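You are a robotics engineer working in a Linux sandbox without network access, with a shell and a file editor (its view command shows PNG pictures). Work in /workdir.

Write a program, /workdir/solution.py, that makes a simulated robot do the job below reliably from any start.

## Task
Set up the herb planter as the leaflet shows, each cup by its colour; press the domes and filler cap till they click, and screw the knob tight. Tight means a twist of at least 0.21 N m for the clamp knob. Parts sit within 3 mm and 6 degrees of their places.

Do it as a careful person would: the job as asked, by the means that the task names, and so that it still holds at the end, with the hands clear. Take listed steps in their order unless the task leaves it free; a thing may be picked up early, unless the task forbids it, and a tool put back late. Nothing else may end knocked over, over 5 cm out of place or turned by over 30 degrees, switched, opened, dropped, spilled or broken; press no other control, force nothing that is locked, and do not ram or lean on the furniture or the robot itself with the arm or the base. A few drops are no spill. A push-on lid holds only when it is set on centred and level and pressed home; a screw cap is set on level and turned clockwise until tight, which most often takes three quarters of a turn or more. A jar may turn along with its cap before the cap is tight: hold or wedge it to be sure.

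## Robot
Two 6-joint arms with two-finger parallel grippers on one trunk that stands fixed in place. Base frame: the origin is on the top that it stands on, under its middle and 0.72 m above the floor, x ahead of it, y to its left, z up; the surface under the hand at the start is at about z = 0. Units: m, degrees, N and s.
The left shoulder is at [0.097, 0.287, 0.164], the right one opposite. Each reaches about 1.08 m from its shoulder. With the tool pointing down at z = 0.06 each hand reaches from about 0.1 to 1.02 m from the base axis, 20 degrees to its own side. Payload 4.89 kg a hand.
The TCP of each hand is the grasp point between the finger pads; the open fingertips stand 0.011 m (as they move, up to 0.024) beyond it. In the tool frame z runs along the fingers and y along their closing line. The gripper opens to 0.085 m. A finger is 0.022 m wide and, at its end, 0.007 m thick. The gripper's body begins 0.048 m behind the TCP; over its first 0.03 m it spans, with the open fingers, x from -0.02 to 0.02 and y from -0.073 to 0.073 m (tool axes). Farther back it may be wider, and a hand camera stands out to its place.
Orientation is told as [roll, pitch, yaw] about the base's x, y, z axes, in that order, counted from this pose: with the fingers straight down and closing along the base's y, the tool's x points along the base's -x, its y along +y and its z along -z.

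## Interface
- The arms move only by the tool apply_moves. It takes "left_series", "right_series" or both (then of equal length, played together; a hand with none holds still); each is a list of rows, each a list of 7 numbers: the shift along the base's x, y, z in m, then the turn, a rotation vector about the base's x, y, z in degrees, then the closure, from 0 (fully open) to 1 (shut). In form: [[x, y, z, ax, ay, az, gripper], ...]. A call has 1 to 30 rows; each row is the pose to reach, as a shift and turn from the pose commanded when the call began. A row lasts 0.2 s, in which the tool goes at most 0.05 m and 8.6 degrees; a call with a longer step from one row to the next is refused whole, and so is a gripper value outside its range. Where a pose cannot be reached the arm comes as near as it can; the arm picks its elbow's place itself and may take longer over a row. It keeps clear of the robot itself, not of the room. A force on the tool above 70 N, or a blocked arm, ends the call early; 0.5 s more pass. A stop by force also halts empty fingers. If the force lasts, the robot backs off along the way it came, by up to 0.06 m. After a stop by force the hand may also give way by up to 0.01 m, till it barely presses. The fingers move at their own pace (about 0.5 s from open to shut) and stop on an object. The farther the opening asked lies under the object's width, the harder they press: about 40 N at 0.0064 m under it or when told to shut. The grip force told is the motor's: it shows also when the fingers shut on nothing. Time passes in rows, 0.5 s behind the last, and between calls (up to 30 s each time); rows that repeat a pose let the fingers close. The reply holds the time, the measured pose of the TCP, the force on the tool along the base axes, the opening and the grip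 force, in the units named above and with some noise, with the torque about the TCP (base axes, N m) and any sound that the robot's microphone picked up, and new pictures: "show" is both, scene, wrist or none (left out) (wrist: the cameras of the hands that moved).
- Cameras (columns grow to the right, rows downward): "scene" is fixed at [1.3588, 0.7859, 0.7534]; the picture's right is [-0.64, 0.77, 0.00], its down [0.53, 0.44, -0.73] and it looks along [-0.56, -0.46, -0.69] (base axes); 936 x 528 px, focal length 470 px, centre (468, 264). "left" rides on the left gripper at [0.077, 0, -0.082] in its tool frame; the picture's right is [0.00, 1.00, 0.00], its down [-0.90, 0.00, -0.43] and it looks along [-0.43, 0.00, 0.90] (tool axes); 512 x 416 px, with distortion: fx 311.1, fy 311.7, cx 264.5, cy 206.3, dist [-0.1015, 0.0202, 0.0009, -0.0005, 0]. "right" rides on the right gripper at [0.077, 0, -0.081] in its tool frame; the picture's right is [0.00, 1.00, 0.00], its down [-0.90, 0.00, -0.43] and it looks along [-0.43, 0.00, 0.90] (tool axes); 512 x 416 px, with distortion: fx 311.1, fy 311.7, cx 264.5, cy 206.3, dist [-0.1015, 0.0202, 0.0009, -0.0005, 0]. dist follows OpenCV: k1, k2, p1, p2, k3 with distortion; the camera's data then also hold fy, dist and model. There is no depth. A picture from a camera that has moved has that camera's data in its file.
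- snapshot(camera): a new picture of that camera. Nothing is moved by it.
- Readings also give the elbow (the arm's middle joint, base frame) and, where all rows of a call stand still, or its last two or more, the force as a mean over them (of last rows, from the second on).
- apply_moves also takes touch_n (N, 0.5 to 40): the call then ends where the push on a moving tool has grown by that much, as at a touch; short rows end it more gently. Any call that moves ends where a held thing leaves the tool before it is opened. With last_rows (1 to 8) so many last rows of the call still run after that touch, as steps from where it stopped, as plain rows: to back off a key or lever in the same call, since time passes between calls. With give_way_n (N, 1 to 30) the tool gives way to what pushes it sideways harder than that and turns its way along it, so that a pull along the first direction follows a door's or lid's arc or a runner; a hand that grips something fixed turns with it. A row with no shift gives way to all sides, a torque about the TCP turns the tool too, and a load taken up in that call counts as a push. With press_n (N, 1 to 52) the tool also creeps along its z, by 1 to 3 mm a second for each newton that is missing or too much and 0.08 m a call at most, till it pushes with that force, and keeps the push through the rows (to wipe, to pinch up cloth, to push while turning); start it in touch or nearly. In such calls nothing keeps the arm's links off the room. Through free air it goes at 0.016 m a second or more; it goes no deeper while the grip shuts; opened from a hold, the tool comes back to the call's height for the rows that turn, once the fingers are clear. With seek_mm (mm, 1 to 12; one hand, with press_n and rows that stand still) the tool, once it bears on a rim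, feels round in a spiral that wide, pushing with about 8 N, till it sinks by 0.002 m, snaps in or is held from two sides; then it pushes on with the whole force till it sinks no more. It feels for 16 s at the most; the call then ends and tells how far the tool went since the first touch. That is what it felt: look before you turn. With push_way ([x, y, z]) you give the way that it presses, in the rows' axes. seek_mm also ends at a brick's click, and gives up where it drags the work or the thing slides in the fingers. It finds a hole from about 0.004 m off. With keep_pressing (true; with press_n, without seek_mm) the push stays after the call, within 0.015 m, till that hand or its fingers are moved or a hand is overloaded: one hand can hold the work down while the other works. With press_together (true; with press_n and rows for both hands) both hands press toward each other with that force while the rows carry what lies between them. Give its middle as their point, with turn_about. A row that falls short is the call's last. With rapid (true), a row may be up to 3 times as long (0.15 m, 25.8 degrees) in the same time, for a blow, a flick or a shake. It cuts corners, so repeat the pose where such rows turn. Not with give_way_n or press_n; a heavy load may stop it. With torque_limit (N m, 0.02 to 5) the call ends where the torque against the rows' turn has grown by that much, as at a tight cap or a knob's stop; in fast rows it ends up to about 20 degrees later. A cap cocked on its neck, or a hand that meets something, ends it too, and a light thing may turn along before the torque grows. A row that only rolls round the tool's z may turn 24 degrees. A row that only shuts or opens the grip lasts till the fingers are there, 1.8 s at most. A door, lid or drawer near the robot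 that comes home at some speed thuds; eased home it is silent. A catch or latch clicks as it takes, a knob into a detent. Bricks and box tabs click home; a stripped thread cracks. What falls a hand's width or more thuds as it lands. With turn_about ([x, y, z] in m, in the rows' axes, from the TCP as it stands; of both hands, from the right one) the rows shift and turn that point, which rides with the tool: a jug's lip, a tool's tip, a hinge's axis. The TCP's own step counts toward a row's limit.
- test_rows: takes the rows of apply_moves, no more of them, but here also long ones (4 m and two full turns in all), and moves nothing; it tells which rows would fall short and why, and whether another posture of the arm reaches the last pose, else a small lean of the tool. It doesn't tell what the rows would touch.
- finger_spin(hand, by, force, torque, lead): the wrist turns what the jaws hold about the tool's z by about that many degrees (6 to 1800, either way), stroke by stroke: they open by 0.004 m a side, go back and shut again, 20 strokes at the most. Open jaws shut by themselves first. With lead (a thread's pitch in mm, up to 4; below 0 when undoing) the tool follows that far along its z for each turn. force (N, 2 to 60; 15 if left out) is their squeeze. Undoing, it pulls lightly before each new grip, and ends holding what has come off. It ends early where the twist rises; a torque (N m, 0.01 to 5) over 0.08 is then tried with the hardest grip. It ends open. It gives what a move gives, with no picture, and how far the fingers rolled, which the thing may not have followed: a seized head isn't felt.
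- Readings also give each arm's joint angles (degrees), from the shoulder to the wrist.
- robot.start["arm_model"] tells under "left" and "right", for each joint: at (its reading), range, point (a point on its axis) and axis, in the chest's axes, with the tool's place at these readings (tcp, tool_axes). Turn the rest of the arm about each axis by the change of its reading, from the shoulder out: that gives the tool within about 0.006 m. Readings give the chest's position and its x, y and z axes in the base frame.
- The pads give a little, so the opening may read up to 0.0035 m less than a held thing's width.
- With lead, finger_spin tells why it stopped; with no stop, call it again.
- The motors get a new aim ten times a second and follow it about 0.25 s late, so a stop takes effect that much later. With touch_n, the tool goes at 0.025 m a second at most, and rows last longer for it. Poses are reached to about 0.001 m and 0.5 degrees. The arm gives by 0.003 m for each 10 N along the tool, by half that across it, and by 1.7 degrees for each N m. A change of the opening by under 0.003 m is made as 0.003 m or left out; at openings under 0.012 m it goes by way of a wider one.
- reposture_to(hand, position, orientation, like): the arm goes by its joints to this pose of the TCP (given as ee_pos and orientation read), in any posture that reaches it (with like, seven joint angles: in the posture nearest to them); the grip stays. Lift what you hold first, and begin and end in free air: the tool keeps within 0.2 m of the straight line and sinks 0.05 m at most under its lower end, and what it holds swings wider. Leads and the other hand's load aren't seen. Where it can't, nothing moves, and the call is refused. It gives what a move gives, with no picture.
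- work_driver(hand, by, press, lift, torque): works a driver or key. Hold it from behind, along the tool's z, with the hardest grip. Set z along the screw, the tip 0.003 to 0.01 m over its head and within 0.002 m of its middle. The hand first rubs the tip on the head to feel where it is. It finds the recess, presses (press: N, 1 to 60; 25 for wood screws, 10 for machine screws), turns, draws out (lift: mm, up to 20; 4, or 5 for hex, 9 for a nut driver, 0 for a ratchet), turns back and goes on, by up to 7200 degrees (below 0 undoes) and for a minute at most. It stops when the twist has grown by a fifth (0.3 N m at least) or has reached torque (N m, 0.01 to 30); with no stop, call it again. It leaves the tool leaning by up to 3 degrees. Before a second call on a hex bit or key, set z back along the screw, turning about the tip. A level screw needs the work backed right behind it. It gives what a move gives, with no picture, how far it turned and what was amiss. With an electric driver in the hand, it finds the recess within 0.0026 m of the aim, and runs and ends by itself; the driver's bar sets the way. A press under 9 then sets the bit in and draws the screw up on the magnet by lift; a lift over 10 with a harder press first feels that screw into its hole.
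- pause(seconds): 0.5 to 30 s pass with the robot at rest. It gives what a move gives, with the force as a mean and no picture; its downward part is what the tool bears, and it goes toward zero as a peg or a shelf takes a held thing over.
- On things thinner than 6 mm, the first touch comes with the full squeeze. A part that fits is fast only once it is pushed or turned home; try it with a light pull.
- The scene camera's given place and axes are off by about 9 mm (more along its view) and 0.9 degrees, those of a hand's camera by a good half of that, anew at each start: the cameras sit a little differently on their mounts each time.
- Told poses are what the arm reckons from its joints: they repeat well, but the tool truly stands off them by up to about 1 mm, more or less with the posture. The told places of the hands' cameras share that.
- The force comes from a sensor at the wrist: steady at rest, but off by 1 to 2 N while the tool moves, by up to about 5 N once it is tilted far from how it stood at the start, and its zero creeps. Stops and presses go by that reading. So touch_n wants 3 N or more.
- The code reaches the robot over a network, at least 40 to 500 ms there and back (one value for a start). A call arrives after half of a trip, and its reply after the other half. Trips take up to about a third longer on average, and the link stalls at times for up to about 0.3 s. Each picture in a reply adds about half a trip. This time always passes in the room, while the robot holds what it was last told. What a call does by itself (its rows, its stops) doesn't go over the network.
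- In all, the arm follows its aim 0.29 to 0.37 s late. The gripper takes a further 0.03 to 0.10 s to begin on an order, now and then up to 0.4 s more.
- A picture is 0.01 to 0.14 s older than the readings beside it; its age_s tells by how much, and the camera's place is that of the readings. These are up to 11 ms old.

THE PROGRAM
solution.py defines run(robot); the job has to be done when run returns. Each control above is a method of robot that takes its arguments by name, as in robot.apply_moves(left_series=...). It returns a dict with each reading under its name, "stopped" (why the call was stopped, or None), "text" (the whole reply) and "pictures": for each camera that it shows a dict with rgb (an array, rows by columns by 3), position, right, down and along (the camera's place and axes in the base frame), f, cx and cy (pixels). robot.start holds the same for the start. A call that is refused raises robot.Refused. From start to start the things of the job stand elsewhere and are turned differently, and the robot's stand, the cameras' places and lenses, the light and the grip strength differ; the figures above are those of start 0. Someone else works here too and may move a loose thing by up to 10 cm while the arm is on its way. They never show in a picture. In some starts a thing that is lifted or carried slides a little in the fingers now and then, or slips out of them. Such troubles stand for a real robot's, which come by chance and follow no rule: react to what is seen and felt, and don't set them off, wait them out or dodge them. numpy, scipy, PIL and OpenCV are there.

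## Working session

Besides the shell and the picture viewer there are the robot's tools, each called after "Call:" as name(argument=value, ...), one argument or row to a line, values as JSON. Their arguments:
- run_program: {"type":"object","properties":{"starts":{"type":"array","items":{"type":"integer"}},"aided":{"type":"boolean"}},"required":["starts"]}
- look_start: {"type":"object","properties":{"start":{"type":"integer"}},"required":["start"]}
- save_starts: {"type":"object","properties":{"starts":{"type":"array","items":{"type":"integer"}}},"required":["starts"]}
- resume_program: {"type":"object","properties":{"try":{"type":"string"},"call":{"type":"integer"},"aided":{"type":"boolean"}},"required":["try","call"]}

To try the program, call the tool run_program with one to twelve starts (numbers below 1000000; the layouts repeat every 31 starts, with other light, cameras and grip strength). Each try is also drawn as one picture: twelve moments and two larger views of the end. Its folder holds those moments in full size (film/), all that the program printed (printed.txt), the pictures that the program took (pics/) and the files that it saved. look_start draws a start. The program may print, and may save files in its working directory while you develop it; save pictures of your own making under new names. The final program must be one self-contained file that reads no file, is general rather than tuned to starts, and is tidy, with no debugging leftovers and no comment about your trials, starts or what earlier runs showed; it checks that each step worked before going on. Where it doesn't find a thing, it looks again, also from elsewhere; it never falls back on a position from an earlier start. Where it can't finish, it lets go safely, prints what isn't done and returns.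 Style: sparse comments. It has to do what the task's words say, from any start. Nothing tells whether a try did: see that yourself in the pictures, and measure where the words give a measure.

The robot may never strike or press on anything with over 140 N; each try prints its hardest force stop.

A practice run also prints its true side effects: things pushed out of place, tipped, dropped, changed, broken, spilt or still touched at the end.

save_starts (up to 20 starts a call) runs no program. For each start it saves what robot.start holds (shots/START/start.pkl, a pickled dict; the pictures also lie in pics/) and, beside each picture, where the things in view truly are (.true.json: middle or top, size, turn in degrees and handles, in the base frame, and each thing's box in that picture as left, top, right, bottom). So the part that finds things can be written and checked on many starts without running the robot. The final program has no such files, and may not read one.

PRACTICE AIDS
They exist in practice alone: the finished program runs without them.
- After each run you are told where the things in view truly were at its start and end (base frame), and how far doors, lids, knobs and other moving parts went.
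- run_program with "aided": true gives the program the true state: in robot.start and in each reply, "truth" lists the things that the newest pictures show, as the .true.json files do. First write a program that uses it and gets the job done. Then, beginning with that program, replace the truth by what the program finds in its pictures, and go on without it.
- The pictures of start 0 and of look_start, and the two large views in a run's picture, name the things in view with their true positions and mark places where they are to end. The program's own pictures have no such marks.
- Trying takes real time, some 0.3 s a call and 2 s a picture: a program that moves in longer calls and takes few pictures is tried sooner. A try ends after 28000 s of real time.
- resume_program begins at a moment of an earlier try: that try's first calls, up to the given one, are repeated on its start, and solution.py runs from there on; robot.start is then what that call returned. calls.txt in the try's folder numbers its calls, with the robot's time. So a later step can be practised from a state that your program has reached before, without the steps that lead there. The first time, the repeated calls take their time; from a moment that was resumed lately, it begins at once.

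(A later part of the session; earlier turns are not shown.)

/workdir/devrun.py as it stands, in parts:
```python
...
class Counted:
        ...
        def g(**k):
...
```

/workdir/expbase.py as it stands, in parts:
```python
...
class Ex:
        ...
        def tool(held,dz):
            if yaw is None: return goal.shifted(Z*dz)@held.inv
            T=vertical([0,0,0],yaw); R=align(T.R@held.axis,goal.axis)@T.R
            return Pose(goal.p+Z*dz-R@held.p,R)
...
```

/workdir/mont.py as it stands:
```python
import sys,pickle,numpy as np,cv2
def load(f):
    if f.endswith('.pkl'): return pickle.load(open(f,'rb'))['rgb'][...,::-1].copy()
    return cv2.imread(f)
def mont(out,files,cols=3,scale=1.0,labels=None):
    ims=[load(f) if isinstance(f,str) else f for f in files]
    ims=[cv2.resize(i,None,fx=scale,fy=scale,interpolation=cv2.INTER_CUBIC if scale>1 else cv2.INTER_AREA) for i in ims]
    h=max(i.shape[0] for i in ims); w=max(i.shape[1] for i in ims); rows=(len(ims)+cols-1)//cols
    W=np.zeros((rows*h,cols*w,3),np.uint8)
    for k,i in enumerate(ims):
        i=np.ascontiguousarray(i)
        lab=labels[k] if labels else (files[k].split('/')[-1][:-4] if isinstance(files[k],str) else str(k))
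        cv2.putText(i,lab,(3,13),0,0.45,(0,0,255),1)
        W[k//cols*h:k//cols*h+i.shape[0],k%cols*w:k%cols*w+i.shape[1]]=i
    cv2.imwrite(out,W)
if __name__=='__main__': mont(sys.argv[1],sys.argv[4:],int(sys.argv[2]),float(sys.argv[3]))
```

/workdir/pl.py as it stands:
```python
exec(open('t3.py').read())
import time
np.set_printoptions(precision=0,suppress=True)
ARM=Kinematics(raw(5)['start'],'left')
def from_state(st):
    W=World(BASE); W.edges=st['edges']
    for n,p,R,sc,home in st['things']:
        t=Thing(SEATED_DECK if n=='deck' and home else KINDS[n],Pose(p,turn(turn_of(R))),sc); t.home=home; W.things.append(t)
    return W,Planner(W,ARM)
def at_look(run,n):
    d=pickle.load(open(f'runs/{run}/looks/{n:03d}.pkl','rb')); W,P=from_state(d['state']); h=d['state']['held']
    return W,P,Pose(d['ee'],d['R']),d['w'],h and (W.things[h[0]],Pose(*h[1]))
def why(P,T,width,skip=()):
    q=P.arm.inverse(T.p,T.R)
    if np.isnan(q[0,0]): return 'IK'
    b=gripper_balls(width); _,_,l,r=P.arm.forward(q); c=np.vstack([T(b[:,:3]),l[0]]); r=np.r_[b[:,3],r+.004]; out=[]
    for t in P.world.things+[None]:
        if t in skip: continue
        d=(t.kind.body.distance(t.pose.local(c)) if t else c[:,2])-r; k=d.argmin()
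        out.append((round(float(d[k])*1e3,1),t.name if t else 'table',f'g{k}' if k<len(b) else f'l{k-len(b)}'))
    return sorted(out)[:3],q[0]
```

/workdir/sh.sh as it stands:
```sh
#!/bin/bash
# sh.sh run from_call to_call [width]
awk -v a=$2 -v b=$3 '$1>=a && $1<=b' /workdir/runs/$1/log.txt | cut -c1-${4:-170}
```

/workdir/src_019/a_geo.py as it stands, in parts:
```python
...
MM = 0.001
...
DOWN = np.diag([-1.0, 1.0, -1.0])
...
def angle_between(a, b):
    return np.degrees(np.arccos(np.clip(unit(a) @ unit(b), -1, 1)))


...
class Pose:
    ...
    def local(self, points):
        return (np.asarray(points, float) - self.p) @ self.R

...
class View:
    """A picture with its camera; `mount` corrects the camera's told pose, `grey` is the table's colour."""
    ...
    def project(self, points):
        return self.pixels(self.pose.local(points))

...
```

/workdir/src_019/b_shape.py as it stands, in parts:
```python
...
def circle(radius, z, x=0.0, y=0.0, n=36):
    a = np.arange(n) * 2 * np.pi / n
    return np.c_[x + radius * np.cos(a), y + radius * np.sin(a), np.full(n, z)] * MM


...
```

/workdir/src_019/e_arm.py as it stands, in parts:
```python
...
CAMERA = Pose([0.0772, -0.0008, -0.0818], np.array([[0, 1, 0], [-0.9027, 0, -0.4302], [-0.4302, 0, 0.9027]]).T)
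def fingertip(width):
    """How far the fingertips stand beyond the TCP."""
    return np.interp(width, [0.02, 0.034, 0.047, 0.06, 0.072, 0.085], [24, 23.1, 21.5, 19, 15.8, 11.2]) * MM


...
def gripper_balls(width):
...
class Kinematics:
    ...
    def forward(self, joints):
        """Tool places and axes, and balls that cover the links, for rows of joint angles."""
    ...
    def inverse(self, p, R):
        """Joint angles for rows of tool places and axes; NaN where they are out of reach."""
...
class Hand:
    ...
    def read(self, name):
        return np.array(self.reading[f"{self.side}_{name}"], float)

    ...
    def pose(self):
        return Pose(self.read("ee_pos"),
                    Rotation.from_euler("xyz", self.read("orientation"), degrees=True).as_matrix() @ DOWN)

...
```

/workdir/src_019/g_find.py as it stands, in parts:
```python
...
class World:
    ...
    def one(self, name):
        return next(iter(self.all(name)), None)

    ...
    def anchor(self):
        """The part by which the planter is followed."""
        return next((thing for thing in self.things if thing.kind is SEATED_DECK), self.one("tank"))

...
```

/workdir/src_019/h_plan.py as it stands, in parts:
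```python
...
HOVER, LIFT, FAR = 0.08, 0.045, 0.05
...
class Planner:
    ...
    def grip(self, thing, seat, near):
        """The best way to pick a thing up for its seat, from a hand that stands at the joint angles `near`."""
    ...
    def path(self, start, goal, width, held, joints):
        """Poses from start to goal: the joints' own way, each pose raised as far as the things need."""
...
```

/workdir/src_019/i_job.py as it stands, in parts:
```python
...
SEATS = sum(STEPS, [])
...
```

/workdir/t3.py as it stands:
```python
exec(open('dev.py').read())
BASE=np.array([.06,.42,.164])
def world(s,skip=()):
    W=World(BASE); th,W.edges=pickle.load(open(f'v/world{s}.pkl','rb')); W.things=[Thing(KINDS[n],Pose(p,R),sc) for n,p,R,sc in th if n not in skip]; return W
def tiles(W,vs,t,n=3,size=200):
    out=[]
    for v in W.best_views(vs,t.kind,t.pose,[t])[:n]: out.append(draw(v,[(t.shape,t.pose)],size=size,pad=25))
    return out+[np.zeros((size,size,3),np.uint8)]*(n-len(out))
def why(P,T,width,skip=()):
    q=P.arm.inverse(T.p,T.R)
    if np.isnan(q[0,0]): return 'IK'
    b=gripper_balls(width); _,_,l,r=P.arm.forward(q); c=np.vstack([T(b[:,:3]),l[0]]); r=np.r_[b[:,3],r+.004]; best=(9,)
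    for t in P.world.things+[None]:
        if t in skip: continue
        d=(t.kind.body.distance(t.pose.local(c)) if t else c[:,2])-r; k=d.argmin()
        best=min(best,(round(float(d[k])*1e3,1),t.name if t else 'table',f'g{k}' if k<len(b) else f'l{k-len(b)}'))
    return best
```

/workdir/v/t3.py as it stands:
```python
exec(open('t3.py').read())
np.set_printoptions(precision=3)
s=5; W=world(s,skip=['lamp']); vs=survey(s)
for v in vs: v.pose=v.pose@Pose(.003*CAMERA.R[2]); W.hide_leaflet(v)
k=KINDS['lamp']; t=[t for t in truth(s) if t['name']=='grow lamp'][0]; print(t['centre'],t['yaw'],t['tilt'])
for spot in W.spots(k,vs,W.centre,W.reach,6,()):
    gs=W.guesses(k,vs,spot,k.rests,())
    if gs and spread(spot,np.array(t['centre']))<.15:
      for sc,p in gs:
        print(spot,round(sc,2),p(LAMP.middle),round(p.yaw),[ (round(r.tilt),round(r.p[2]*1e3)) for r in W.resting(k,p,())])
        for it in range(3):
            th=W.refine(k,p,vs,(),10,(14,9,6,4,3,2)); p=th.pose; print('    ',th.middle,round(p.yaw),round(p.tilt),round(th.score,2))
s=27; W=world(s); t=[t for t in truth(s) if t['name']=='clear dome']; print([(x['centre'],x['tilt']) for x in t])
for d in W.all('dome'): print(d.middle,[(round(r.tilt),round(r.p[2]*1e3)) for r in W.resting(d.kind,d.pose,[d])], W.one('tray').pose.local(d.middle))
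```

View /workdir/v/m.png

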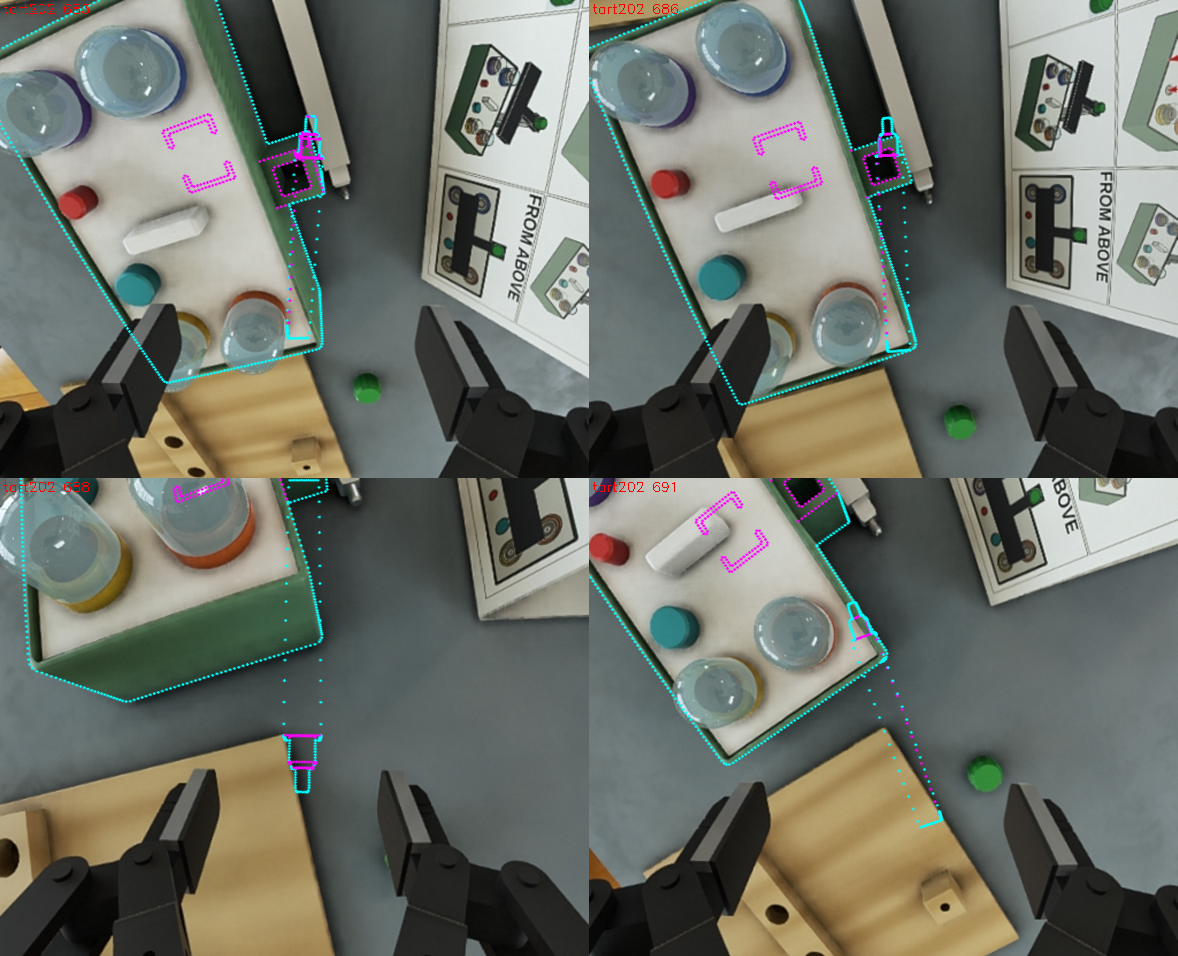

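```bash
cd /workdir && cat > v/t76.py <<'EOF'
exec(open('pl.py').read())
def note(*a): pass
np.set_printoptions(precision=1,suppress=True)
for run,ns in (('019_start202',(417,419,421,431,433,435,622,629)),('019_start205',(425,427,429,439,441,443)),('019_start200',(767,773))):
  for n in ns:
    if not os.path.exists(f'runs/{run}/looks/{n:03d}.pkl'): continue
    W,P,T,w,h=at_look(run,n); t=W.one('stick'); g=P.grip(t,SEATS[14],ARM.inverse(T.p,T.R)[0])
    if not g: continue
    half=g.opening/2; c=np.array([[x,y,fingertip(g.opening)] for x in(-.011,.011) for y in(-half-.007,half+.007)])
    print(run,n,'tilt',round(angle_between(g.tool.axis,-Z)),'open',round(g.opening/MM),g.tool(c)[:,2]/MM,'camz',g.tool(CAMERA.p)[2]/MM,why(P,g.tool,g.opening,[t]),t.pose.p/MM)
EOF
python v/t76.py; grep -h "grip stick" runs/01[4-9]_*/log.txt | cut -c1-100
```

```text
019_start202 417 tilt 32 open 33 [ 6.9  0.7 18.3 12.1] camz 138.3037990013211 ([(2.4, 'table', 'g26'), (4.2, 'leaflet', 'l33'), (9.1, 'tank', 'g52')], array([ -21.9,   34.3,  110.3,  167. ,  113.8, -149.8])) [700.7 683.    3.5]
019_start202 419 tilt 32 open 33 [ 6.9  0.7 18.3 12.1] camz 138.3037990013211 ([(2.4, 'table', 'g26'), (4.2, 'leaflet', 'l33'), (9.1, 'tank', 'g52')], array([ -21.9,   34.3,  110.3,  167. ,  113.8, -149.8])) [700.7 683.    3.5]
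019_start202 421 tilt 32 open 33 [ 6.9  0.7 18.3 12.1] camz 138.3037990013211 ([(2.4, 'table', 'g26'), (4.2, 'leaflet', 'l33'), (9.1, 'tank', 'g52')], array([ -21.9,   34.3,  110.3,  167. ,  113.8, -149.8])) [700.7 683.    3.5]
019_start202 431 tilt 32 open 33 [ 6.9  0.8 18.3 12.2] camz 138.35325941637672 ([(2.5, 'table', 'g26'), (3.8, 'leaflet', 'l33'), (9.1, 'tank', 'g52')], array([ -22. ,   34.3,  110.4,  167.2,  113.7, -150.1])) [700.8 682.9   3.6]
019_start202 433 tilt 32 open 33 [ 6.9  0.8 18.3 12.2] camz 138.35325941637672 ([(2.5, 'table', 'g26'), (3.8, 'leaflet', 'l33'), (9.1, 'tank', 'g52')], array([ -22. ,   34.3,  110.4,  167.2,  113.7, -150.1])) [700.8 682.9   3.6]
019_start202 435 tilt 32 open 33 [ 6.9  0.8 18.3 12.2] camz 138.35325941637672 ([(2.5, 'table', 'g26'), (3.8, 'leaflet', 'l33'), (9.1, 'tank', 'g52')], array([ -22. ,   34.3,  110.4,  167.2,  113.7, -150.1])) [700.8 682.9   3.6]
019_start202 622 tilt 32 open 33 [ 6.9  0.8 18.3 12.1] camz 138.3254292212589 ([(2.4, 'table', 'g26'), (4.2, 'leaflet', 'l33'), (9.0, 'tank', 'g52')], array([ -21.9,   34.3,  110.3,  167. ,  113.8, -149.8])) [700.6 682.9   3.5]
019_start202 629 tilt 32 open 33 [ 6.9  0.8 18.3 12.1] camz 138.32700912795593 ([(2.4, 'table', 'g26'), (4.2, 'leaflet', 'l33'), (9.0, 'tank', 'g52')], array([ -21.9,   34.3,  110.3,  167. ,  113.8, -149.8])) [700.7 683.    3.5]
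019_start205 425 tilt 31 open 33 [ 3.8  3.8 15.3 15.3] camz 139.33821200803956 ([(5.0, 'table', 'g0'), (9.9, 'tank', 'g52'), (12.4, 'yellow', 'g53')], array([ -7.2,  36.5, 106.7, 169.2,  71.6, 147.2])) [814.5 263.7   3.5]
019_start205 427 tilt 31 open 33 [ 3.8  3.8 15.3 15.3] camz 139.33821200803956 ([(5.0, 'table', 'g0'), (9.9, 'tank', 'g52'), (12.4, 'yellow', 'g53')], array([ -7.2,  36.5, 106.7, 169.2,  71.6, 147.2])) [814.5 263.7   3.5]
019_start205 429 tilt 31 open 33 [ 3.8  3.8 15.3 15.3] camz 139.33821200803956 ([(5.0, 'table', 'g0'), (9.9, 'tank', 'g52'), (12.4, 'yellow', 'g53')], array([ -7.2,  36.5, 106.7, 169.2,  71.6, 147.2])) [814.5 263.7   3.5]
019_start205 439 tilt 32 open 33 [ 3.8  3.8 15.3 15.3] camz 139.3292232343674 ([(5.0, 'table', 'g26'), (9.9, 'tank', 'g52'), (12.3, 'yellow', 'g53')], array([ -7.2,  36.5, 106.7, 169.1,  71.5, 146.9])) [814.5 263.5   3.5]
019_start205 441 tilt 32 open 33 [ 3.8  3.8 15.3 15.3] camz 139.3292232343674 ([(5.0, 'table', 'g26'), (9.9, 'tank', 'g52'), (12.3, 'yellow', 'g53')], array([ -7.2,  36.5, 106.7, 169.1,  71.5, 146.9])) [814.5 263.5   3.5]
019_start205 443 tilt 32 open 33 [ 3.8  3.8 15.3 15.3] camz 139.3292232343674 ([(5.0, 'table', 'g26'), (9.9, 'tank', 'g52'), (12.3, 'yellow', 'g53')], array([ -7.2,  36.5, 106.7, 169.1,  71.5, 146.9])) [814.5 263.5   3.5]
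019_start200 767 tilt 39 open 33 [ 3.4  3.4 17.2 17.2] camz 140.4263275742949 ([(4.7, 'table', 'g0'), (35.4, 'tray', 'g52'), (39.7, 'tank', 'g46')], array([-14.7,  45.8,  72.8,  84.7,  69.4,  27.6])) [657.3 311.7   3.5]
019_start200 773 tilt 39 open 33 [ 3.4  3.4 17.2 17.2] camz 140.44360438951006 ([(4.7, 'table', 'g26'), (35.5, 'tray', 'g52'), (39.3, 'tank', 'g46')], array([-14.7,  45.7,  73. ,  84.9,  69.3,  27.7])) [657.2 311.6   3.5]
56 130s grip stick tilt 39 direct True w 17.1/17.4 [0.  0.  0.1] [ 0.8 -0.8 -1.6] 38.9
56 139s grip stick tilt 39 direct True w 17.3/17.4 [-0.   0.1  0.2] [ 2.2 -4.1 -0.6] 42.1
57 145s grip stick tilt 6 direct False w 7.7/8.0 [-0.6  0.5  0.3] [0.2 0.  0.2] 30.8
72 184s grip stick tilt 39 direct True w 17.1/17.4 [-0.1 -0.  -0.3] [-0.8  0.9  1.7] 30.4
59 138s grip stick tilt 24 direct False w 7.5/8.0 [0.3 0.  0.3] [-0.1 -1.9 -0.7] 40.3
73 169s grip stick tilt 39 direct True w 17.3/17.4 [-0.4 -0.4 -0.4] [ 0.2 -4.3  1.3] 39.6
59 122s grip stick tilt 31 direct True w 17.1/17.4 [-0.3  0.2 -0.5] [-1.9 -1.4 -0.1] 33.8
56 126s grip stick tilt 23 direct True w 17.6/17.4 [-0.2 -0.4 -0. ] [ 0.3 -1.   1. ] 38.4
506 861s grip stick tilt 44 direct True w 17.1/17.4 [-0.9  0.5 -0.6] [ 1.5  0.  -1. ] 30.2
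377 735s grip stick tilt 3 direct False w 18.1/17.4 [-0.4 -0.2  0.3] [1.5 0.  1.1] 29.9
391 768s grip stick tilt 24 direct False w 17.7/17.4 [0.  0.  0.1] [1.1 1.  0.6] 29.7
405 797s grip stick tilt 24 direct False w 18.1/17.4 [ 0.4 -0.5  0.4] [0.8 1.2 0.6] 29.8
419 826s grip stick tilt 24 direct False w 18.1/17.4 [0.2 0.1 0.5] [0.6 0.5 0.8] 30.1
433 856s grip stick tilt 24 direct False w 17.7/17.4 [-0.6  0.1  0.5] [0.8 1.1 1.4] 29.6
447 885s grip stick tilt 24 direct False w 17.3/17.4 [0.  0.3 0. ] [1.3 0.4 0.4] 30.2
461 914s grip stick tilt 24 direct False w 17.3/17.4 [-0.5  0.8  0.1] [0.8 0.2 0.3] 30.0
475 944s grip stick tilt 24 direct False w 17.3/17.4 [-0.7  0.   0.2] [0.3 0.7 0.5] 29.6
490 975s grip stick tilt 24 direct False w 17.7/17.4 [ 0.1 -0.2  0.7] [1.2 1.  0.2] 29.9
528 1050s grip stick tilt 24 direct False w 17.3/17.4 [-0.3 -0.6 -0.1] [0.6 0.6 0.2] 30.0
542 1079s grip stick tilt 24 direct False w 17.3/17.4 [0.3 0.5 0.1] [0.7 0.2 0.5] 29.4
556 1109s grip stick tilt 24 direct False w 17.3/17.4 [ 0.4 -0.6  0.1] [ 1.  -0.1  0.2] 29.6
571 1139s grip stick tilt 24 direct False w 17.3/17.4 [ 0.4  0.6 -0.1] [0.5 0.3 0.3] 29.6
585 1168s grip stick tilt 24 direct False w 17.3/17.4 [-0.3 -0.8 -0.1] [1.  0.2 0.6] 30.0
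599 1198s grip stick tilt 24 direct False w 17.3/17.4 [ 0.4 -0.6 -0.1] [ 1.  -0.2 -0.3] 29.9
614 1228s grip stick tilt 24 direct False w 17.3/17.4 [ 0.2 -0.3 -0. ] [ 0.8 -0.2  1.1] 29.9
628 1258s grip stick tilt 24 direct False w 17.3/17.4 [0.4 0.  0.4] [ 1.4 -0.3  1.2] 29.8
642 1287s grip stick tilt 24 direct False w 17.3/17.4 [-0.2  0.1  0.5] [1.4 0.4 1.5] 29.6
384 705s grip stick tilt 33 direct False w 17.2/17.4 [-0.1  0.1 -0.2] [0.7 1.9 2.1] 32.2
398 732s grip stick tilt 32 direct True w 17.2/17.4 [-0.1  0.1 -0.6] [ 1.4 -0.8  1.2] 31.6
366 693s grip stick tilt 40 direct True w 17.6/17.4 [-0.  -0.3  0.3] [-0.8 -0.2  3. ] 39.7
419 778s grip stick tilt 22 direct True w 17.6/17.4 [ 0.2  0.3 -0.5] [-0.5 -1.1 -0.3] 39.7
369 712s grip stick tilt 39 direct True w 17.6/17.4 [-0.4  0.   0.1] [ 0.4 -1.6  1.8] 31.8
391 682s grip stick tilt 39 direct True w 17.2/17.4 [0.2 0.4 0.4] [-2.   0.3  0.1] 35.7
363 655s grip stick tilt 39 direct True w 17.5/17.4 [-0.8 -0.2  0.2] [-0.6  1.8  0.7] 30.3
429 885s grip stick tilt 41 direct True w 17.3/17.4 [ 0.5  0.6 -0.5] [-3.   2.5 -0.7] 42.3
417 833s grip stick tilt 22 direct True w 17.5/17.4 [ 0.1 -0.2 -0.1] [-1.4  0.1  0. ] 39.9
423 849s grip stick tilt 31 direct True w 17.5/17.4 [-0.2  0.2  0.4] [-0.9  1.2  2.7] 30.1
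360 669s grip stick tilt 39 direct True w 17.3/17.4 [ 0.3 -0.5  0.4] [-0.5  1.3 -1. ] 34.8
397 717s grip stick tilt 39 direct True w 17.2/17.4 [-0.1  0.2  0.5] [1.2 1.1 1.8] 36.2
770 1306s grip stick tilt 39 direct True w 17.0/17.4 [-0.4 -0.7 -0.3] [ 0.   0.2 -0.6] 38.1
374 749s grip stick tilt 9 direct False w 17.2/17.4 [ 0.2 -0.2  0.4] [-0.6 -0.6  0.8] 35.1
389 780s grip stick tilt 32 direct True w 17.9/17.4 [ 0.1 -0.3 -0. ] [ 0.7  0.4 -0.4] 34.8
400 804s grip stick tilt 22 direct False w 17.7/17.4 [-0.1  0.5  0. ] [ 0.4 -0.1  0.1] 40.1
626 1324s grip stick tilt 32 direct True w 17.7/17.4 [-0.4 -0.8  2. ] [-1.7 -0.1  0.6] 40.2
438 871s grip stick tilt 32 direct False w 7.5/8.0 [-0.5  0.4 -0.1] [0.5 1.7 2. ] 39.8
453 902s grip stick tilt 32 direct True w 17.5/17.4 [-0.7 -0.  -0.5] [ 0.7 -0.1  0.3] 40.2
412 810s grip stick tilt 31 direct True w 17.0/17.4 [-0.1 -0.   0.2] [ 0.5 -0.8 -0.6] 33.4
409 725s grip stick tilt 13 direct False w 7.6/8.0 [-0.1 -0.  -0.3] [ 2.1 -0.3  1.3] 32.6
724 1225s grip stick tilt 1 direct False w 17.1/17.4 [ 0.2 -0.8  0.1] [0.5 0.1 0.6] 32.7
739 1257s grip stick tilt 39 direct True w 17.1/17.4 [-0.1 -0.2 -0.8] [ 2.5 -1.7  2.2] 32.8
423 771s grip stick tilt 17 direct False w 17.1/17.4 [-0.1  0.5  0.1] [0.  0.3 1.7] 33.7
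443 807s grip stick tilt 2 direct False w 17.7/17.4 [ 0.3 -0.2  0.2] [0.5 0.2 0.8] 34.1
457 833s grip stick tilt 39 direct True w 17.7/17.4 [0.  0.6 0.7] [ 0.1  0.6 -1.2] 33.2
383 694s grip stick tilt 39 direct True w 17.2/17.4 [-0.5  0.4  0.7] [-0.4  2.2  0. ] 42.7
405 704s grip stick tilt 39 direct True w 18.0/17.4 [-0.4  0.1 -0.5] [-0.2 -1.4  0.6] 35.8
```

```bash
cd /workdir && sed -n '420,424p;434,438p' runs/019_start205/calls.txt | tr '\n' ';'; echo; sed -n '622,627p;608,612p' runs/019_start202/calls.txt| tr '\n' ';'; echo; sed -n '767,771p' runs/019_start200/calls.txt| tr '\n' ';'; ./sh.sh 019_start205 700 740; cat >> v/t76.py <<'EOF'
print()
for run,n in (('019_start202',412),('019_start205',420)):
    W,P,T,w,h=at_look(run,n); t=W.one('stick'); g=P.grip(t,SEATS[14],ARM.inverse(T.p,T.R)[0])
    for o in W.things:
        q=g.tool.local(o.pose(o.shape.points))/MM; q=q[(q[:,2]<30)&(q[:,2]>-250)]
        if len(q):
            r=np.hypot(q[:,0],q[:,1]); 
            if r.min()<80: print(run,o.name,q[r.argsort()[[0,3,8,15]]].round().tolist())
EOF
python v/t76.py | tail -12; python lk.py 1.1 2 019_start205:420,427,429:stick,tank 019_start202:419:stick,tank
```

```text
420 745.1 s snapshot;421 746.6 s apply_moves;422 748.6 s apply_moves;423 749.8 s apply_moves;424 752.5 s apply_moves;434 765.5 s snapshot;435 767.0 s apply_moves;436 769.0 s apply_moves;437 770.0 s apply_moves;438 772.7 s apply_moves;
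608 1278.7 s snapshot;609 1282.3 s apply_moves;610 1286.4 s apply_moves;611 1288.6 s apply_moves;612 1291.5 s apply_moves;622 1313.0 s snapshot;623 1316.7 s apply_moves;624 1321.0 s apply_moves;625 1322.5 s apply_moves;626 1323.8 s apply_moves;627 1325.6 s apply_moves;
767 1299.6 s snapshot;768 1301.1 s apply_moves;769 1305.1 s apply_moves;770 1306.3 s apply_moves;771 1307.9 s apply_moves;701 1180s MISHAP advance Mishap something is in the way of the stick 
704 1186s sight stick [-0.5 -0.1 -0.1] tilt 84 score 0.83
706 1191s sight stick [ 0.2 -0.1  0. ] tilt 84 score 0.82
708 1197s stopped touch
715 1206s MISHAP advance Mishap something is in the way of the stick 
718 1211s sight stick [-0.1 -0.  -0.1] tilt 84 score 0.79
720 1216s sight stick [-0.1 -0.3  0. ] tilt 84 score 0.82
724 1225s grip stick tilt 1 direct False w 17.1/17.4 [ 0.2 -0.8  0.1] [0.5 0.1 0.6] 32.7
725 1227s resting [251, 256, 257, 262, 63]
728 1238s hold stick [-0.4 -0.1  0. ] -0.1 0.66 [-1.3  0.   4.9] -3.6 0.75
730 1242s stopped touch
730 1242s aside stick [681.3 621.7   3.6] tilt 84 tool 5 [ 0.3  0.1 -1.8]
734 1248s sight stick [-0.5  0.7  1.7] tilt 84 score 0.90
736 1250s sight stick [-0.3  0.   0.1] tilt 84 score 0.92
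739 1257s grip stick tilt 39 direct True w 17.1/17.4 [-0.1 -0.2 -0.8] [ 2.5 -1.7  2.2] 32.8
019_start202 tray [[-20.0, 65.0, 3.0], [-12.0, 67.0, 8.0], [-20.0, 67.0, 12.0], [-7.0, 71.0, 19.0]]
019_start202 deck [[-58.0, 4.0, -93.0], [-59.0, 2.0, -93.0], [-62.0, 3.0, -90.0], [-64.0, 2.0, -91.0]]
019_start202 orange [[-71.0, 21.0, -122.0], [-72.0, 18.0, -114.0], [-73.0, 16.0, -123.0], [-71.0, 26.0, -121.0]]
019_start202 stick [[-0.0, -0.0, 29.0], [-1.0, 0.0, 28.0], [0.0, 1.0, 29.0], [0.0, 2.0, 28.0]]
019_start202 pellet [[-69.0, 21.0, -135.0], [-70.0, 20.0, -134.0], [-69.0, 24.0, -134.0], [-71.0, 18.0, -133.0]]
019_start202 dome [[-57.0, 18.0, -141.0], [-58.0, 16.0, -142.0], [-59.0, 13.0, -140.0], [-57.0, 23.0, -140.0]]
019_start205 tank [[-52.0, -9.0, -92.0], [-51.0, -15.0, -92.0], [-51.0, -18.0, -91.0], [-54.0, 2.0, -94.0]]
019_start205 deck [[-57.0, -9.0, -91.0], [-56.0, -15.0, -91.0], [-60.0, 3.0, -93.0], [-54.0, -27.0, -89.0]]
019_start205 yellow [[-60.0, -28.0, -103.0], [-59.0, -31.0, -103.0], [-61.0, -28.0, -110.0], [-58.0, -35.0, -102.0]]
019_start205 stick [[-0.0, -0.0, 29.0], [-0.0, -1.0, 29.0], [1.0, 0.0, 14.0], [-1.0, 2.0, 28.0]]
019_start205 pellet [[-58.0, -30.0, -124.0], [-58.0, -31.0, -123.0], [-60.0, -28.0, -125.0], [-62.0, -26.0, -126.0]]
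019_start205 dome [[-47.0, -26.0, -131.0], [-47.0, -28.0, -132.0], [-46.0, -30.0, -128.0], [-51.0, -22.0, -132.0]]
```

View /workdir/v/m.png

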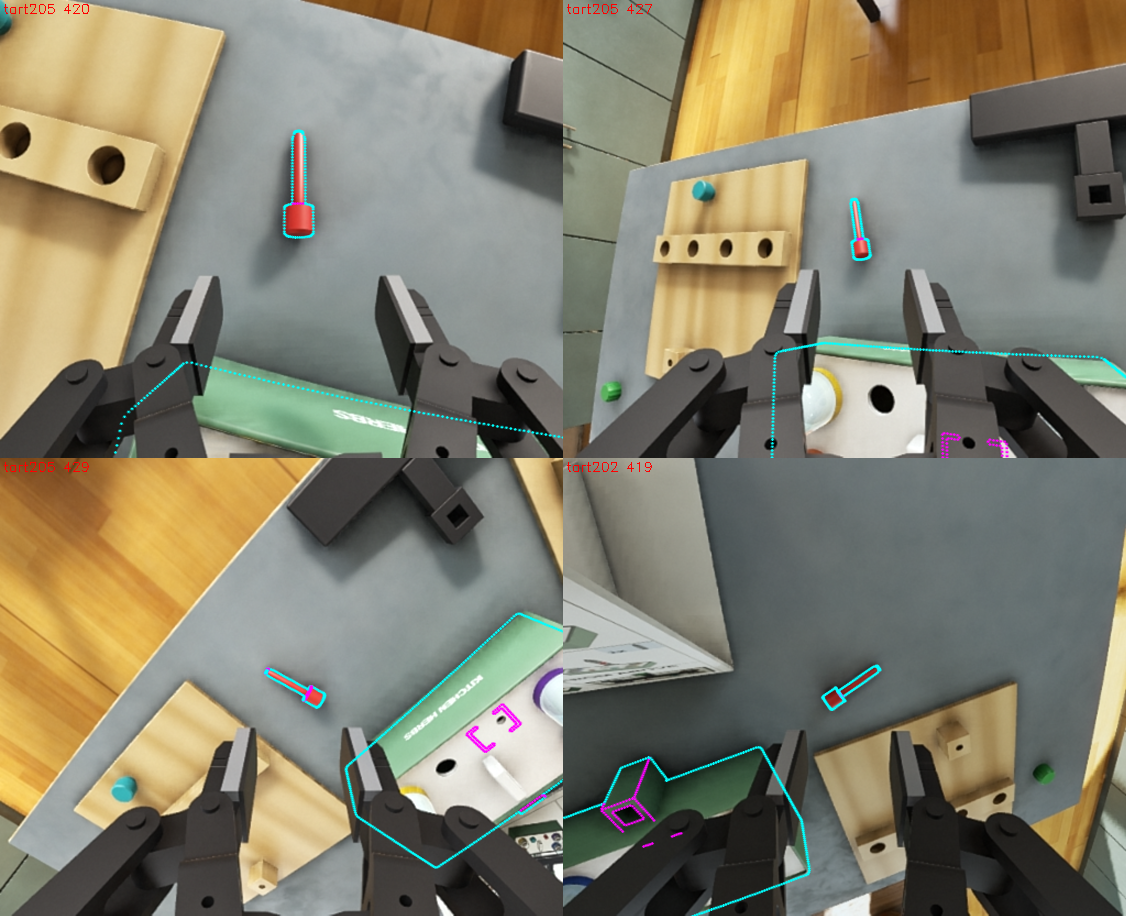

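```bash
cd /workdir && cat > v/t77.py <<'EOF'
exec(open('dev.py').read())
ims=[];lab=[]
for s in (0,3,7):
    st=pickle.load(open(f'shots/{s}/start.pkl','rb')); v=View(st['pictures']['scene'])
    T=Pose(st['left_ee_pos'],Rotation.from_euler('xyz',st['left_orientation'],degrees=True).as_matrix()@DOWN)
    c=v.project(T([0,0,-.09])); half=70; size=560; z=size/2/half; lo=(c-half).astype(int).clip(0)
    im=cv2.resize(v.rgb[lo[1]:lo[1]+2*half,lo[0]:lo[0]+2*half,::-1],(size,size),interpolation=cv2.INTER_CUBIC); im=np.uint8(255*(im/255)**.5); ov=im.copy()
    for b in gripper_balls(.085)[-5:]:
        p=(v.project(T(b[:3]))-lo)*z; cv2.circle(ov,tuple(p.astype(int)),int(b[3]*v.focal[0]/v.pose.local(T(b[:3]))[2]*z),(255,255,0),1)
    ims+=[im,ov];lab+=[str(s),str(T.local(v.pose.p).round(2))]
mont('v/m.png',ims[:4],2,1,lab)
EOF
python v/t77.py
```

```text
(no output)
```

View /workdir/v/m.png

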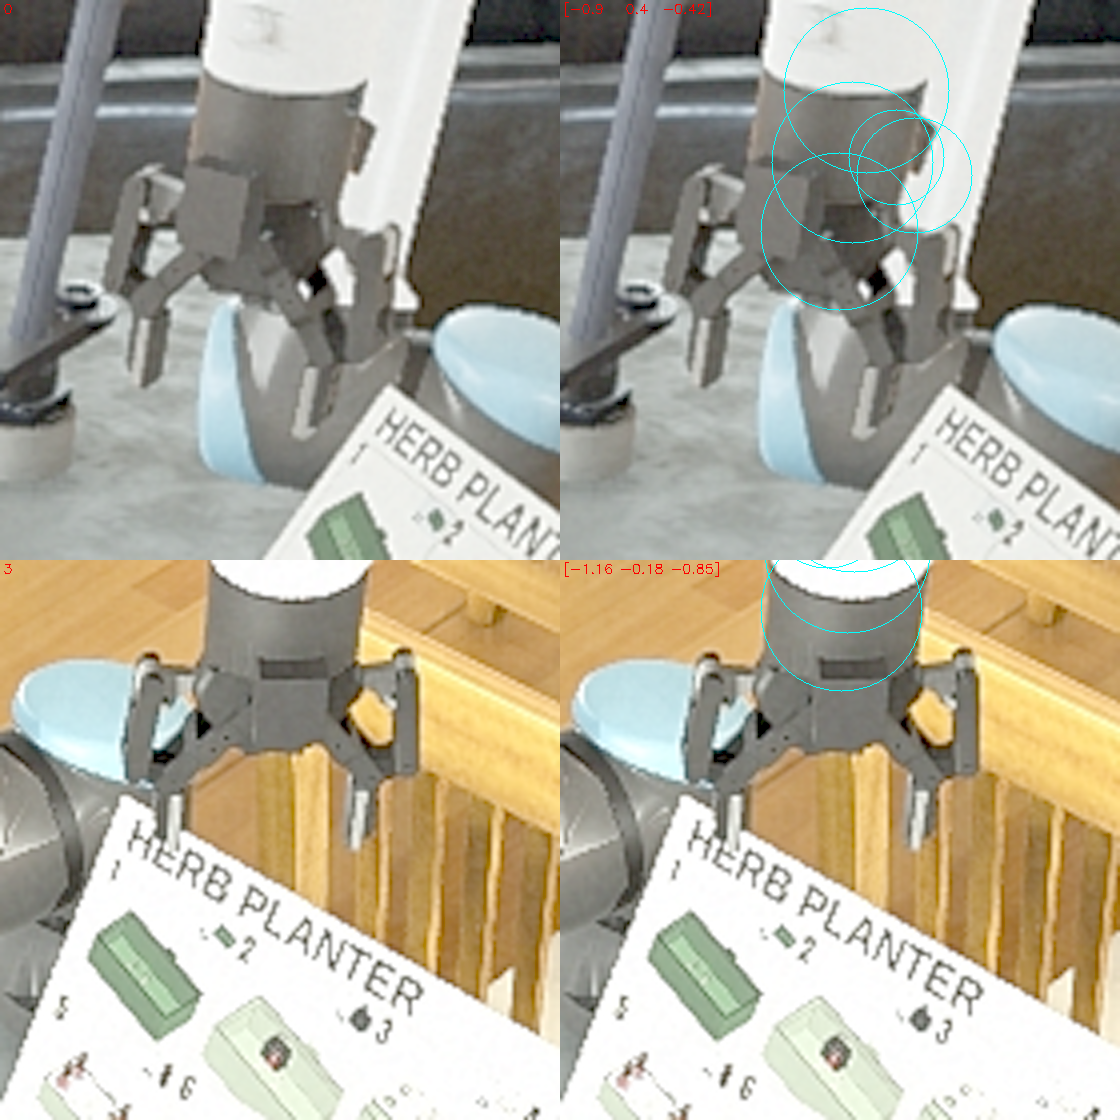

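```bash
cd /workdir && cat > v/t78.py <<'EOF'
exec(open('pl.py').read())
def note(*a): pass
np.set_printoptions(precision=1,suppress=True)
import re
for run in ('019_start202','019_start205'):
    times={int(l.split()[0]):float(l.split()[1]) for l in open(f'runs/{run}/calls.txt') if l[0].isdigit()}
    L=open(f'runs/{run}/log.txt').read().splitlines()
    for i,l in enumerate(L):
        if 'in the way of the stick' in l:
            k=int(L[i-1].split()[0]); n=int(L[i-2].split()[0])
            W,P,T,w,h=at_look(run,n); t=W.one('stick'); a=W.anchor()
            G=T@Pose(HOVER*Z); print(n,f'{times[k]-times[k-1]:.1f} back {times[k+1]-times[k]:.1f}',a.pose.p[:2]/MM,round(a.pose.yaw,1),round(angle_between(T.axis,-Z)),*why(P,G,.033,[t]),why(P,T@Pose(.03*Z),.033,[t])[0][0])
EOF
python v/t78.py
```

```text
412 4.1 back 2.4 [588.3 402.5] 46.3 32 [(2.0, 'table', 'g26'), (4.1, 'leaflet', 'l33'), (8.9, 'tank', 'g52')] [ -22.    34.2  110.3  166.8  113.5 -149.8] (16.2, 'orange', 'g52')
426 4.0 back 2.1 [588.3 402.5] 46.3 32 [(2.1, 'table', 'g26'), (4.1, 'leaflet', 'l33'), (9.2, 'tank', 'g52')] [ -22.    34.2  110.2  166.7  113.6 -149.6] (16.6, 'orange', 'g52')
440 4.1 back 2.1 [588.3 402.5] 46.3 32 [(2.6, 'table', 'g26'), (4.4, 'leaflet', 'l33'), (9.1, 'tank', 'g52')] [ -21.9   34.3  110.3  167.2  113.9 -150. ] (15.9, 'orange', 'g52')
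454 4.2 back 2.2 [588.3 402.5] 46.3 32 [(2.9, 'table', 'g26'), (4.4, 'leaflet', 'l33'), (9.1, 'tank', 'g52')] [ -21.9   34.2  110.4  167.   113.9 -149.8] (15.8, 'orange', 'g52')
468 4.1 back 2.2 [588.3 402.5] 46.3 32 [(1.4, 'table', 'g26'), (3.3, 'leaflet', 'l33'), (8.9, 'tank', 'g52')] [ -22.1   34.3  110.2  166.8  113.6 -149.9] (17.1, 'orange', 'g52')
483 4.1 back 2.2 [588.3 402.5] 46.3 32 [(2.3, 'table', 'g26'), (4.6, 'leaflet', 'l33'), (9.2, 'tank', 'g52')] [ -21.9   34.4  110.2  167.   113.9 -150. ] (16.2, 'orange', 'g52')
497 4.0 back 2.4 [588.3 402.5] 46.3 32 [(2.2, 'table', 'g26'), (3.2, 'leaflet', 'l33'), (8.7, 'tank', 'g52')] [ -22.    34.3  110.5  167.6  113.5 -149.9] (16.0, 'orange', 'g52')
511 4.1 back 2.2 [588.3 402.5] 46.3 32 [(2.5, 'table', 'g26'), (2.9, 'leaflet', 'l33'), (9.0, 'tank', 'g52')] [ -22.    34.3  110.5  167.7  113.6 -150. ] (16.3, 'orange', 'g52')
552 4.0 back 2.2 [588.3 402.8] 46.4 32 [(2.3, 'table', 'g26'), (5.3, 'leaflet', 'l33'), (9.1, 'tank', 'g52')] [ -21.8   34.3  110.1  166.7  113.9 -149.6] (15.8, 'orange', 'g52')
566 4.1 back 2.1 [588.3 402.8] 46.4 33 [(2.9, 'table', 'g26'), (3.8, 'leaflet', 'l33'), (9.2, 'tank', 'g52')] [ -21.9   34.4  110.4  167.7  113.9 -150. ] (15.7, 'orange', 'g52')
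580 4.2 back 2.2 [588.3 402.8] 46.4 32 [(1.9, 'table', 'g26'), (3.3, 'leaflet', 'l33'), (9.0, 'tank', 'g52')] [ -22.1   34.2  110.3  166.8  113.3 -149.7] (16.8, 'orange', 'g52')
594 4.1 back 2.4 [588.3 402.8] 46.4 32 [(2.5, 'table', 'g26'), (4.5, 'leaflet', 'l33'), (8.8, 'tank', 'g52')] [ -21.9   34.2  110.3  166.9  113.7 -149.8] (15.6, 'orange', 'g52')
608 4.1 back 2.2 [588.3 402.8] 46.4 32 [(3.1, 'table', 'g26'), (4.4, 'leaflet', 'l33'), (9.1, 'tank', 'g52')] [ -22.    34.1  110.4  167.   113.5 -150.2] (15.4, 'orange', 'g52')
420 2.0 back 1.2 [586.9 345.3] 48.2 31 [(3.8, 'table', 'g26'), (9.0, 'tank', 'g52'), (11.6, 'dome', 'l38')] [ -7.   36.6 106.8 169.7  72.2 147.7] (12.1, 'pellet', 'g52')
434 2.0 back 1.0 [586.9 345.3] 48.2 31 [(5.2, 'table', 'g0'), (10.8, 'tank', 'g52'), (13.3, 'yellow', 'g53')] [ -7.1  36.5 106.5 168.7  71.6 147. ] (12.6, 'pellet', 'g52')
448 2.0 back 1.2 [586.9 345.3] 48.2 32 [(5.6, 'table', 'g26'), (9.9, 'tank', 'g52'), (11.9, 'yellow', 'g53')] [ -7.2  36.5 106.9 169.9  71.5 147.2] (11.3, 'pellet', 'g52')
462 2.0 back 1.2 [586.9 345.3] 48.2 32 [(4.9, 'table', 'g0'), (9.6, 'tank', 'g52'), (12.2, 'yellow', 'g53')] [ -7.1  36.5 106.8 169.5  71.6 147.6] (11.7, 'pellet', 'g52')
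476 2.0 back 1.2 [586.9 345.3] 48.2 31 [(4.5, 'table', 'g0'), (9.3, 'tank', 'g52'), (12.0, 'yellow', 'g53')] [ -7.2  36.5 106.7 169.1  71.6 147.3] (11.4, 'pellet', 'g52')
490 2.0 back 1.3 [586.9 345.3] 48.2 32 [(5.3, 'table', 'g26'), (10.6, 'tank', 'g52'), (12.7, 'dome', 'l38')] [ -7.   36.5 106.7 169.5  71.9 147.5] (12.6, 'pellet', 'g52')
506 2.0 back 1.2 [586.9 345.3] 48.2 32 [(4.9, 'table', 'g0'), (10.0, 'tank', 'g52'), (12.5, 'yellow', 'g53')] [ -7.2  36.5 106.6 169.1  71.3 146.7] (11.7, 'pellet', 'g52')
520 1.9 back 1.3 [586.9 345.3] 48.2 32 [(5.4, 'table', 'g26'), (10.4, 'tank', 'g52'), (12.8, 'yellow', 'g53')] [ -7.1  36.5 106.7 169.5  71.6 147.2] (12.1, 'pellet', 'g52')
634 2.0 back 1.3 [585.9 341. ] 46.0 32 [(5.4, 'table', 'g0'), (6.0, 'yellow', 'g53'), (6.9, 'tank', 'g52')] [ -7.2  36.5 106.6 169.2  71.3 146.8] (5.0, 'pellet', 'g52')
649 2.0 back 1.3 [585.9 341. ] 46.0 31 [(5.1, 'table', 'g26'), (5.6, 'yellow', 'g53'), (6.5, 'tank', 'g52')] [ -7.2  36.5 106.6 168.8  71.4 146.4] (4.6, 'pellet', 'g52')
663 1.9 back 1.1 [585.9 341. ] 46.0 32 [(5.4, 'table', 'g26'), (6.3, 'yellow', 'g53'), (6.9, 'tank', 'g52')] [ -7.1  36.5 106.7 169.6  71.7 147.4] (5.3, 'pellet', 'g52')
677 1.9 back 1.3 [585.9 341. ] 46.0 32 [(4.4, 'table', 'g0'), (6.4, 'tank', 'g52'), (6.6, 'yellow', 'g53')] [ -7.   36.6 106.7 169.7  71.8 147.8] (5.7, 'pellet', 'g52')
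692 2.0 back 1.3 [585.9 341. ] 46.0 32 [(5.4, 'table', 'g0'), (5.8, 'yellow', 'g53'), (6.6, 'tank', 'g52')] [ -7.1  36.5 106.8 169.6  71.6 147.7] (4.8, 'pellet', 'g52')
706 2.0 back 1.3 [585.9 341. ] 46.0 32 [(5.2, 'table', 'g0'), (5.5, 'yellow', 'g53'), (6.5, 'tank', 'g52')] [ -7.2  36.5 106.6 168.9  71.4 146.9] (4.5, 'pellet', 'g52')
```

```bash
cd /workdir && cat > v/t79.py <<'EOF'
exec(open('pl.py').read())
def note(*a): pass
np.set_printoptions(precision=1,suppress=True)
W,P,T,w,h=at_look('019_start205',420); t=W.one('stick'); g=P.grip(t,SEATS[14],ARM.inverse(T.p,T.R)[0]); print(g.tool.local(T.p)/MM,w)
for d in (0,.015,.03,.08):
    G=g.tool@Pose((d-HOVER)*Z); q=ARM.inverse(G.p,G.R); b=gripper_balls(.033); _,_,l,r=ARM.forward(q); c=np.vstack([G(b[:,:3]),l[0]]); r=np.r_[b[:,3],r]; out=[]
    for o in W.things:
        pts=o.pose(o.shape.points); D=np.linalg.norm(pts[:,None]-c,axis=2)-r; i,k=np.unravel_index(D.argmin(),D.shape)
        out.append((round(D.min()/MM),o.name,int(k) if k<len(b) else f'l{k-len(b)}',(G.local(pts[i])/MM).round().tolist()))
    print(d,sorted(out,key=lambda x:x[0])[:4])
EOF
python v/t79.py; ./sh.sh 019_start205 525 632 150 | grep -v "stopped touch" | cut -c1-130| head -50
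```

```text
[ -0.5  -0.3 -79.1] 0.0604
0 [(22, 'dome', 20, [-45.0, -42.0, -49.0]), (30, 'tank', 19, [-46.0, -44.0, -8.0]), (33, 'pellet', 20, [-56.0, -41.0, -43.0]), (36, 'deck', 19, [-51.0, -45.0, -7.0])]
0.015 [(19, 'dome', 52, [-49.0, -25.0, -68.0]), (26, 'tank', 19, [-46.0, -44.0, -23.0]), (31, 'deck', 19, [-50.0, -48.0, -22.0]), (31, 'pellet', 52, [-58.0, -30.0, -59.0])]
0.03 [(15, 'dome', 52, [-47.0, -26.0, -81.0]), (23, 'tank', 20, [-44.0, -53.0, -37.0]), (27, 'pellet', 52, [-58.0, -30.0, -74.0]), (28, 'deck', 20, [-49.0, -53.0, -36.0])]
0.08 [(8, 'stick', 0, [-7.0, -9.0, 18.0]), (14, 'tank', 52, [-52.0, -9.0, -92.0]), (16, 'dome', 53, [-48.0, -27.0, -126.0]), (18, 'dome', 'l38', [-142.0, 106.0, -193.0])]
530 919s MISHAP advance Mishap something is in the way of the stick 
531 921s ==== STEP 15 cap cpu 124
533 924s sight cap [-0.1 -0.2  0.1] tilt 0 score 0.79
535 926s sight cap [-0.1 -0.2  0. ] tilt 0 score 0.86
540 936s grip cap tilt 8 direct True w 28.1/27.8 [-0.4 -0.4  0.3] [0.4 0.1 0.6] 32.8
543 942s hold cap [ 0.3 -0.1  0.2] 0.0 0.64 [ 0.2 -0.1  0.5] 0.3 0.66
543 942s anchor deck [ 0.4 -0.5 -0.1] 0.06 0.30
543 942s anchor tank [-0.6  0.2  0. ] -0.73 0.36
546 944s hold cap [ 0.1 -0.1  0.1] 0.0 0.64 [ 0.2 -0.2  0.3] 0.4 0.66
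546 944s anchor deck [ 0.  -0.1  0. ] -0.13 0.33
546 944s anchor tank [-0. -0. -0.] -0.08 0.34
549 949s down cap left 9.3 [-0.  -0.1] [-0.2 -1.2  0.6] [13.  0.  2.] 33.1
555 956s down cap left 9.0 [1.9 0.3] [ 0.1 -0.6  1.2] [3. 3. 2.] 33.0
561 963s down cap left 8.9 [-1.   0.4] [ 0.3 -0.6  0.9] [8. 7. 0.] 32.8
567 970s down cap left 9.1 [-0.2 -0.8] [0.9 0.2 0.7] [-7. 13. -2.] 32.7
571 975s down cap left 9.0 [0.8 1.3] [ 0.7 -0.6  0.5] [ 4. 12.  0.] 33.2
575 980s down cap left 8.9 [-0.8 -0.5] [ 0.1 -0.5  0.5] [3. 1. 0.] 32.1
581 987s down cap left 8.9 [2.2 0.5] [ 0.4 -0.4  0.8] [3. 8. 1.] 32.8
585 992s down cap left 8.9 [-2.3  1. ] [ 0.1 -0.4  0.4] [3. 4. 0.] 32.4
589 997s down cap left 9.1 [ 1.6 -1.8] [-0.2 -0.6  0.9] [ 5. -2.  1.] 32.3
595 1004s down cap left 8.9 [-0.   2.6] [ 0.1 -0.6  0.8] [5. 2. 1.] 32.8
598 1008s down cap left 8.8 [-0.3 -2.2] [ 0.9 -1.1  1. ] [12. 15.  1.] 32.9
601 1012s down cap left 8.9 [1.6 2.2] [-0.1 -0.8 -0.2] [ 8. -1.  1.] 32.7
604 1016s down cap left 8.7 [-2.2 -1.2] [ 0.1 -1.3  0.6] [17.  2.  1.] 32.8
605 1016s MISHAP advance Mishap the cap doesn't go in 
608 1021s hold cap [-0.1  0.  -0. ] -0.0 0.67 [-0.2  0.1  0. ] -0.0 0.68
608 1021s anchor deck [ 0.3 -0.2  0. ] -0.13 0.35
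608 1021s anchor tank [-0.  -0.1  0. ] -0.07 0.35
611 1027s hold cap [-0.1 -0.   0.1] -0.0 0.60 [-0.6  0.   1. ] 0.4 0.66
613 1029s hold cap [-0.   0.   0.1] 0.0 0.44 [-0.3 -0.3 -0.9] -0.5 0.65
613 1029s MISHAP advance Mishap the planter isn't where it was 
616 1036s hold cap [0.3 0.  0.3] 0.0 0.65 [0.1 0.1 0.6] -0.6 0.67
616 1036s anchor deck [-0.3 -0.2 -0.1] 0.08 0.68
619 1039s hold cap [-0.3  0.  -0.2] -0.0 0.67 [-0.5  0.1 -0.3] -0.5 0.69
619 1039s anchor deck [-0.4 -0.1  0.1] -0.01 0.61
621 1044s down cap left 2.1 [ 0.1 -0.3] [-0.4 -0.5  1.2] [ 9. -6.  2.] 32.5
624 1046s confirm cap [-0.   0.6  0.3] tilt 0.2 yaw -0.0 0.80
628 1053s top left [-0.4  0.4  1.4] [ 0.4 -1.1  0.6]
629 1055s heard: snap
629 1055s press 30 left [-0.4  0.1 -0.1] heard: snap [-7.9 -1.1 30.4]
630 1057s ==== STEP 14 stick cpu 128
632 1060s sight stick [-0.5 -0.6 -0. ] tilt 84 score 0.81
```

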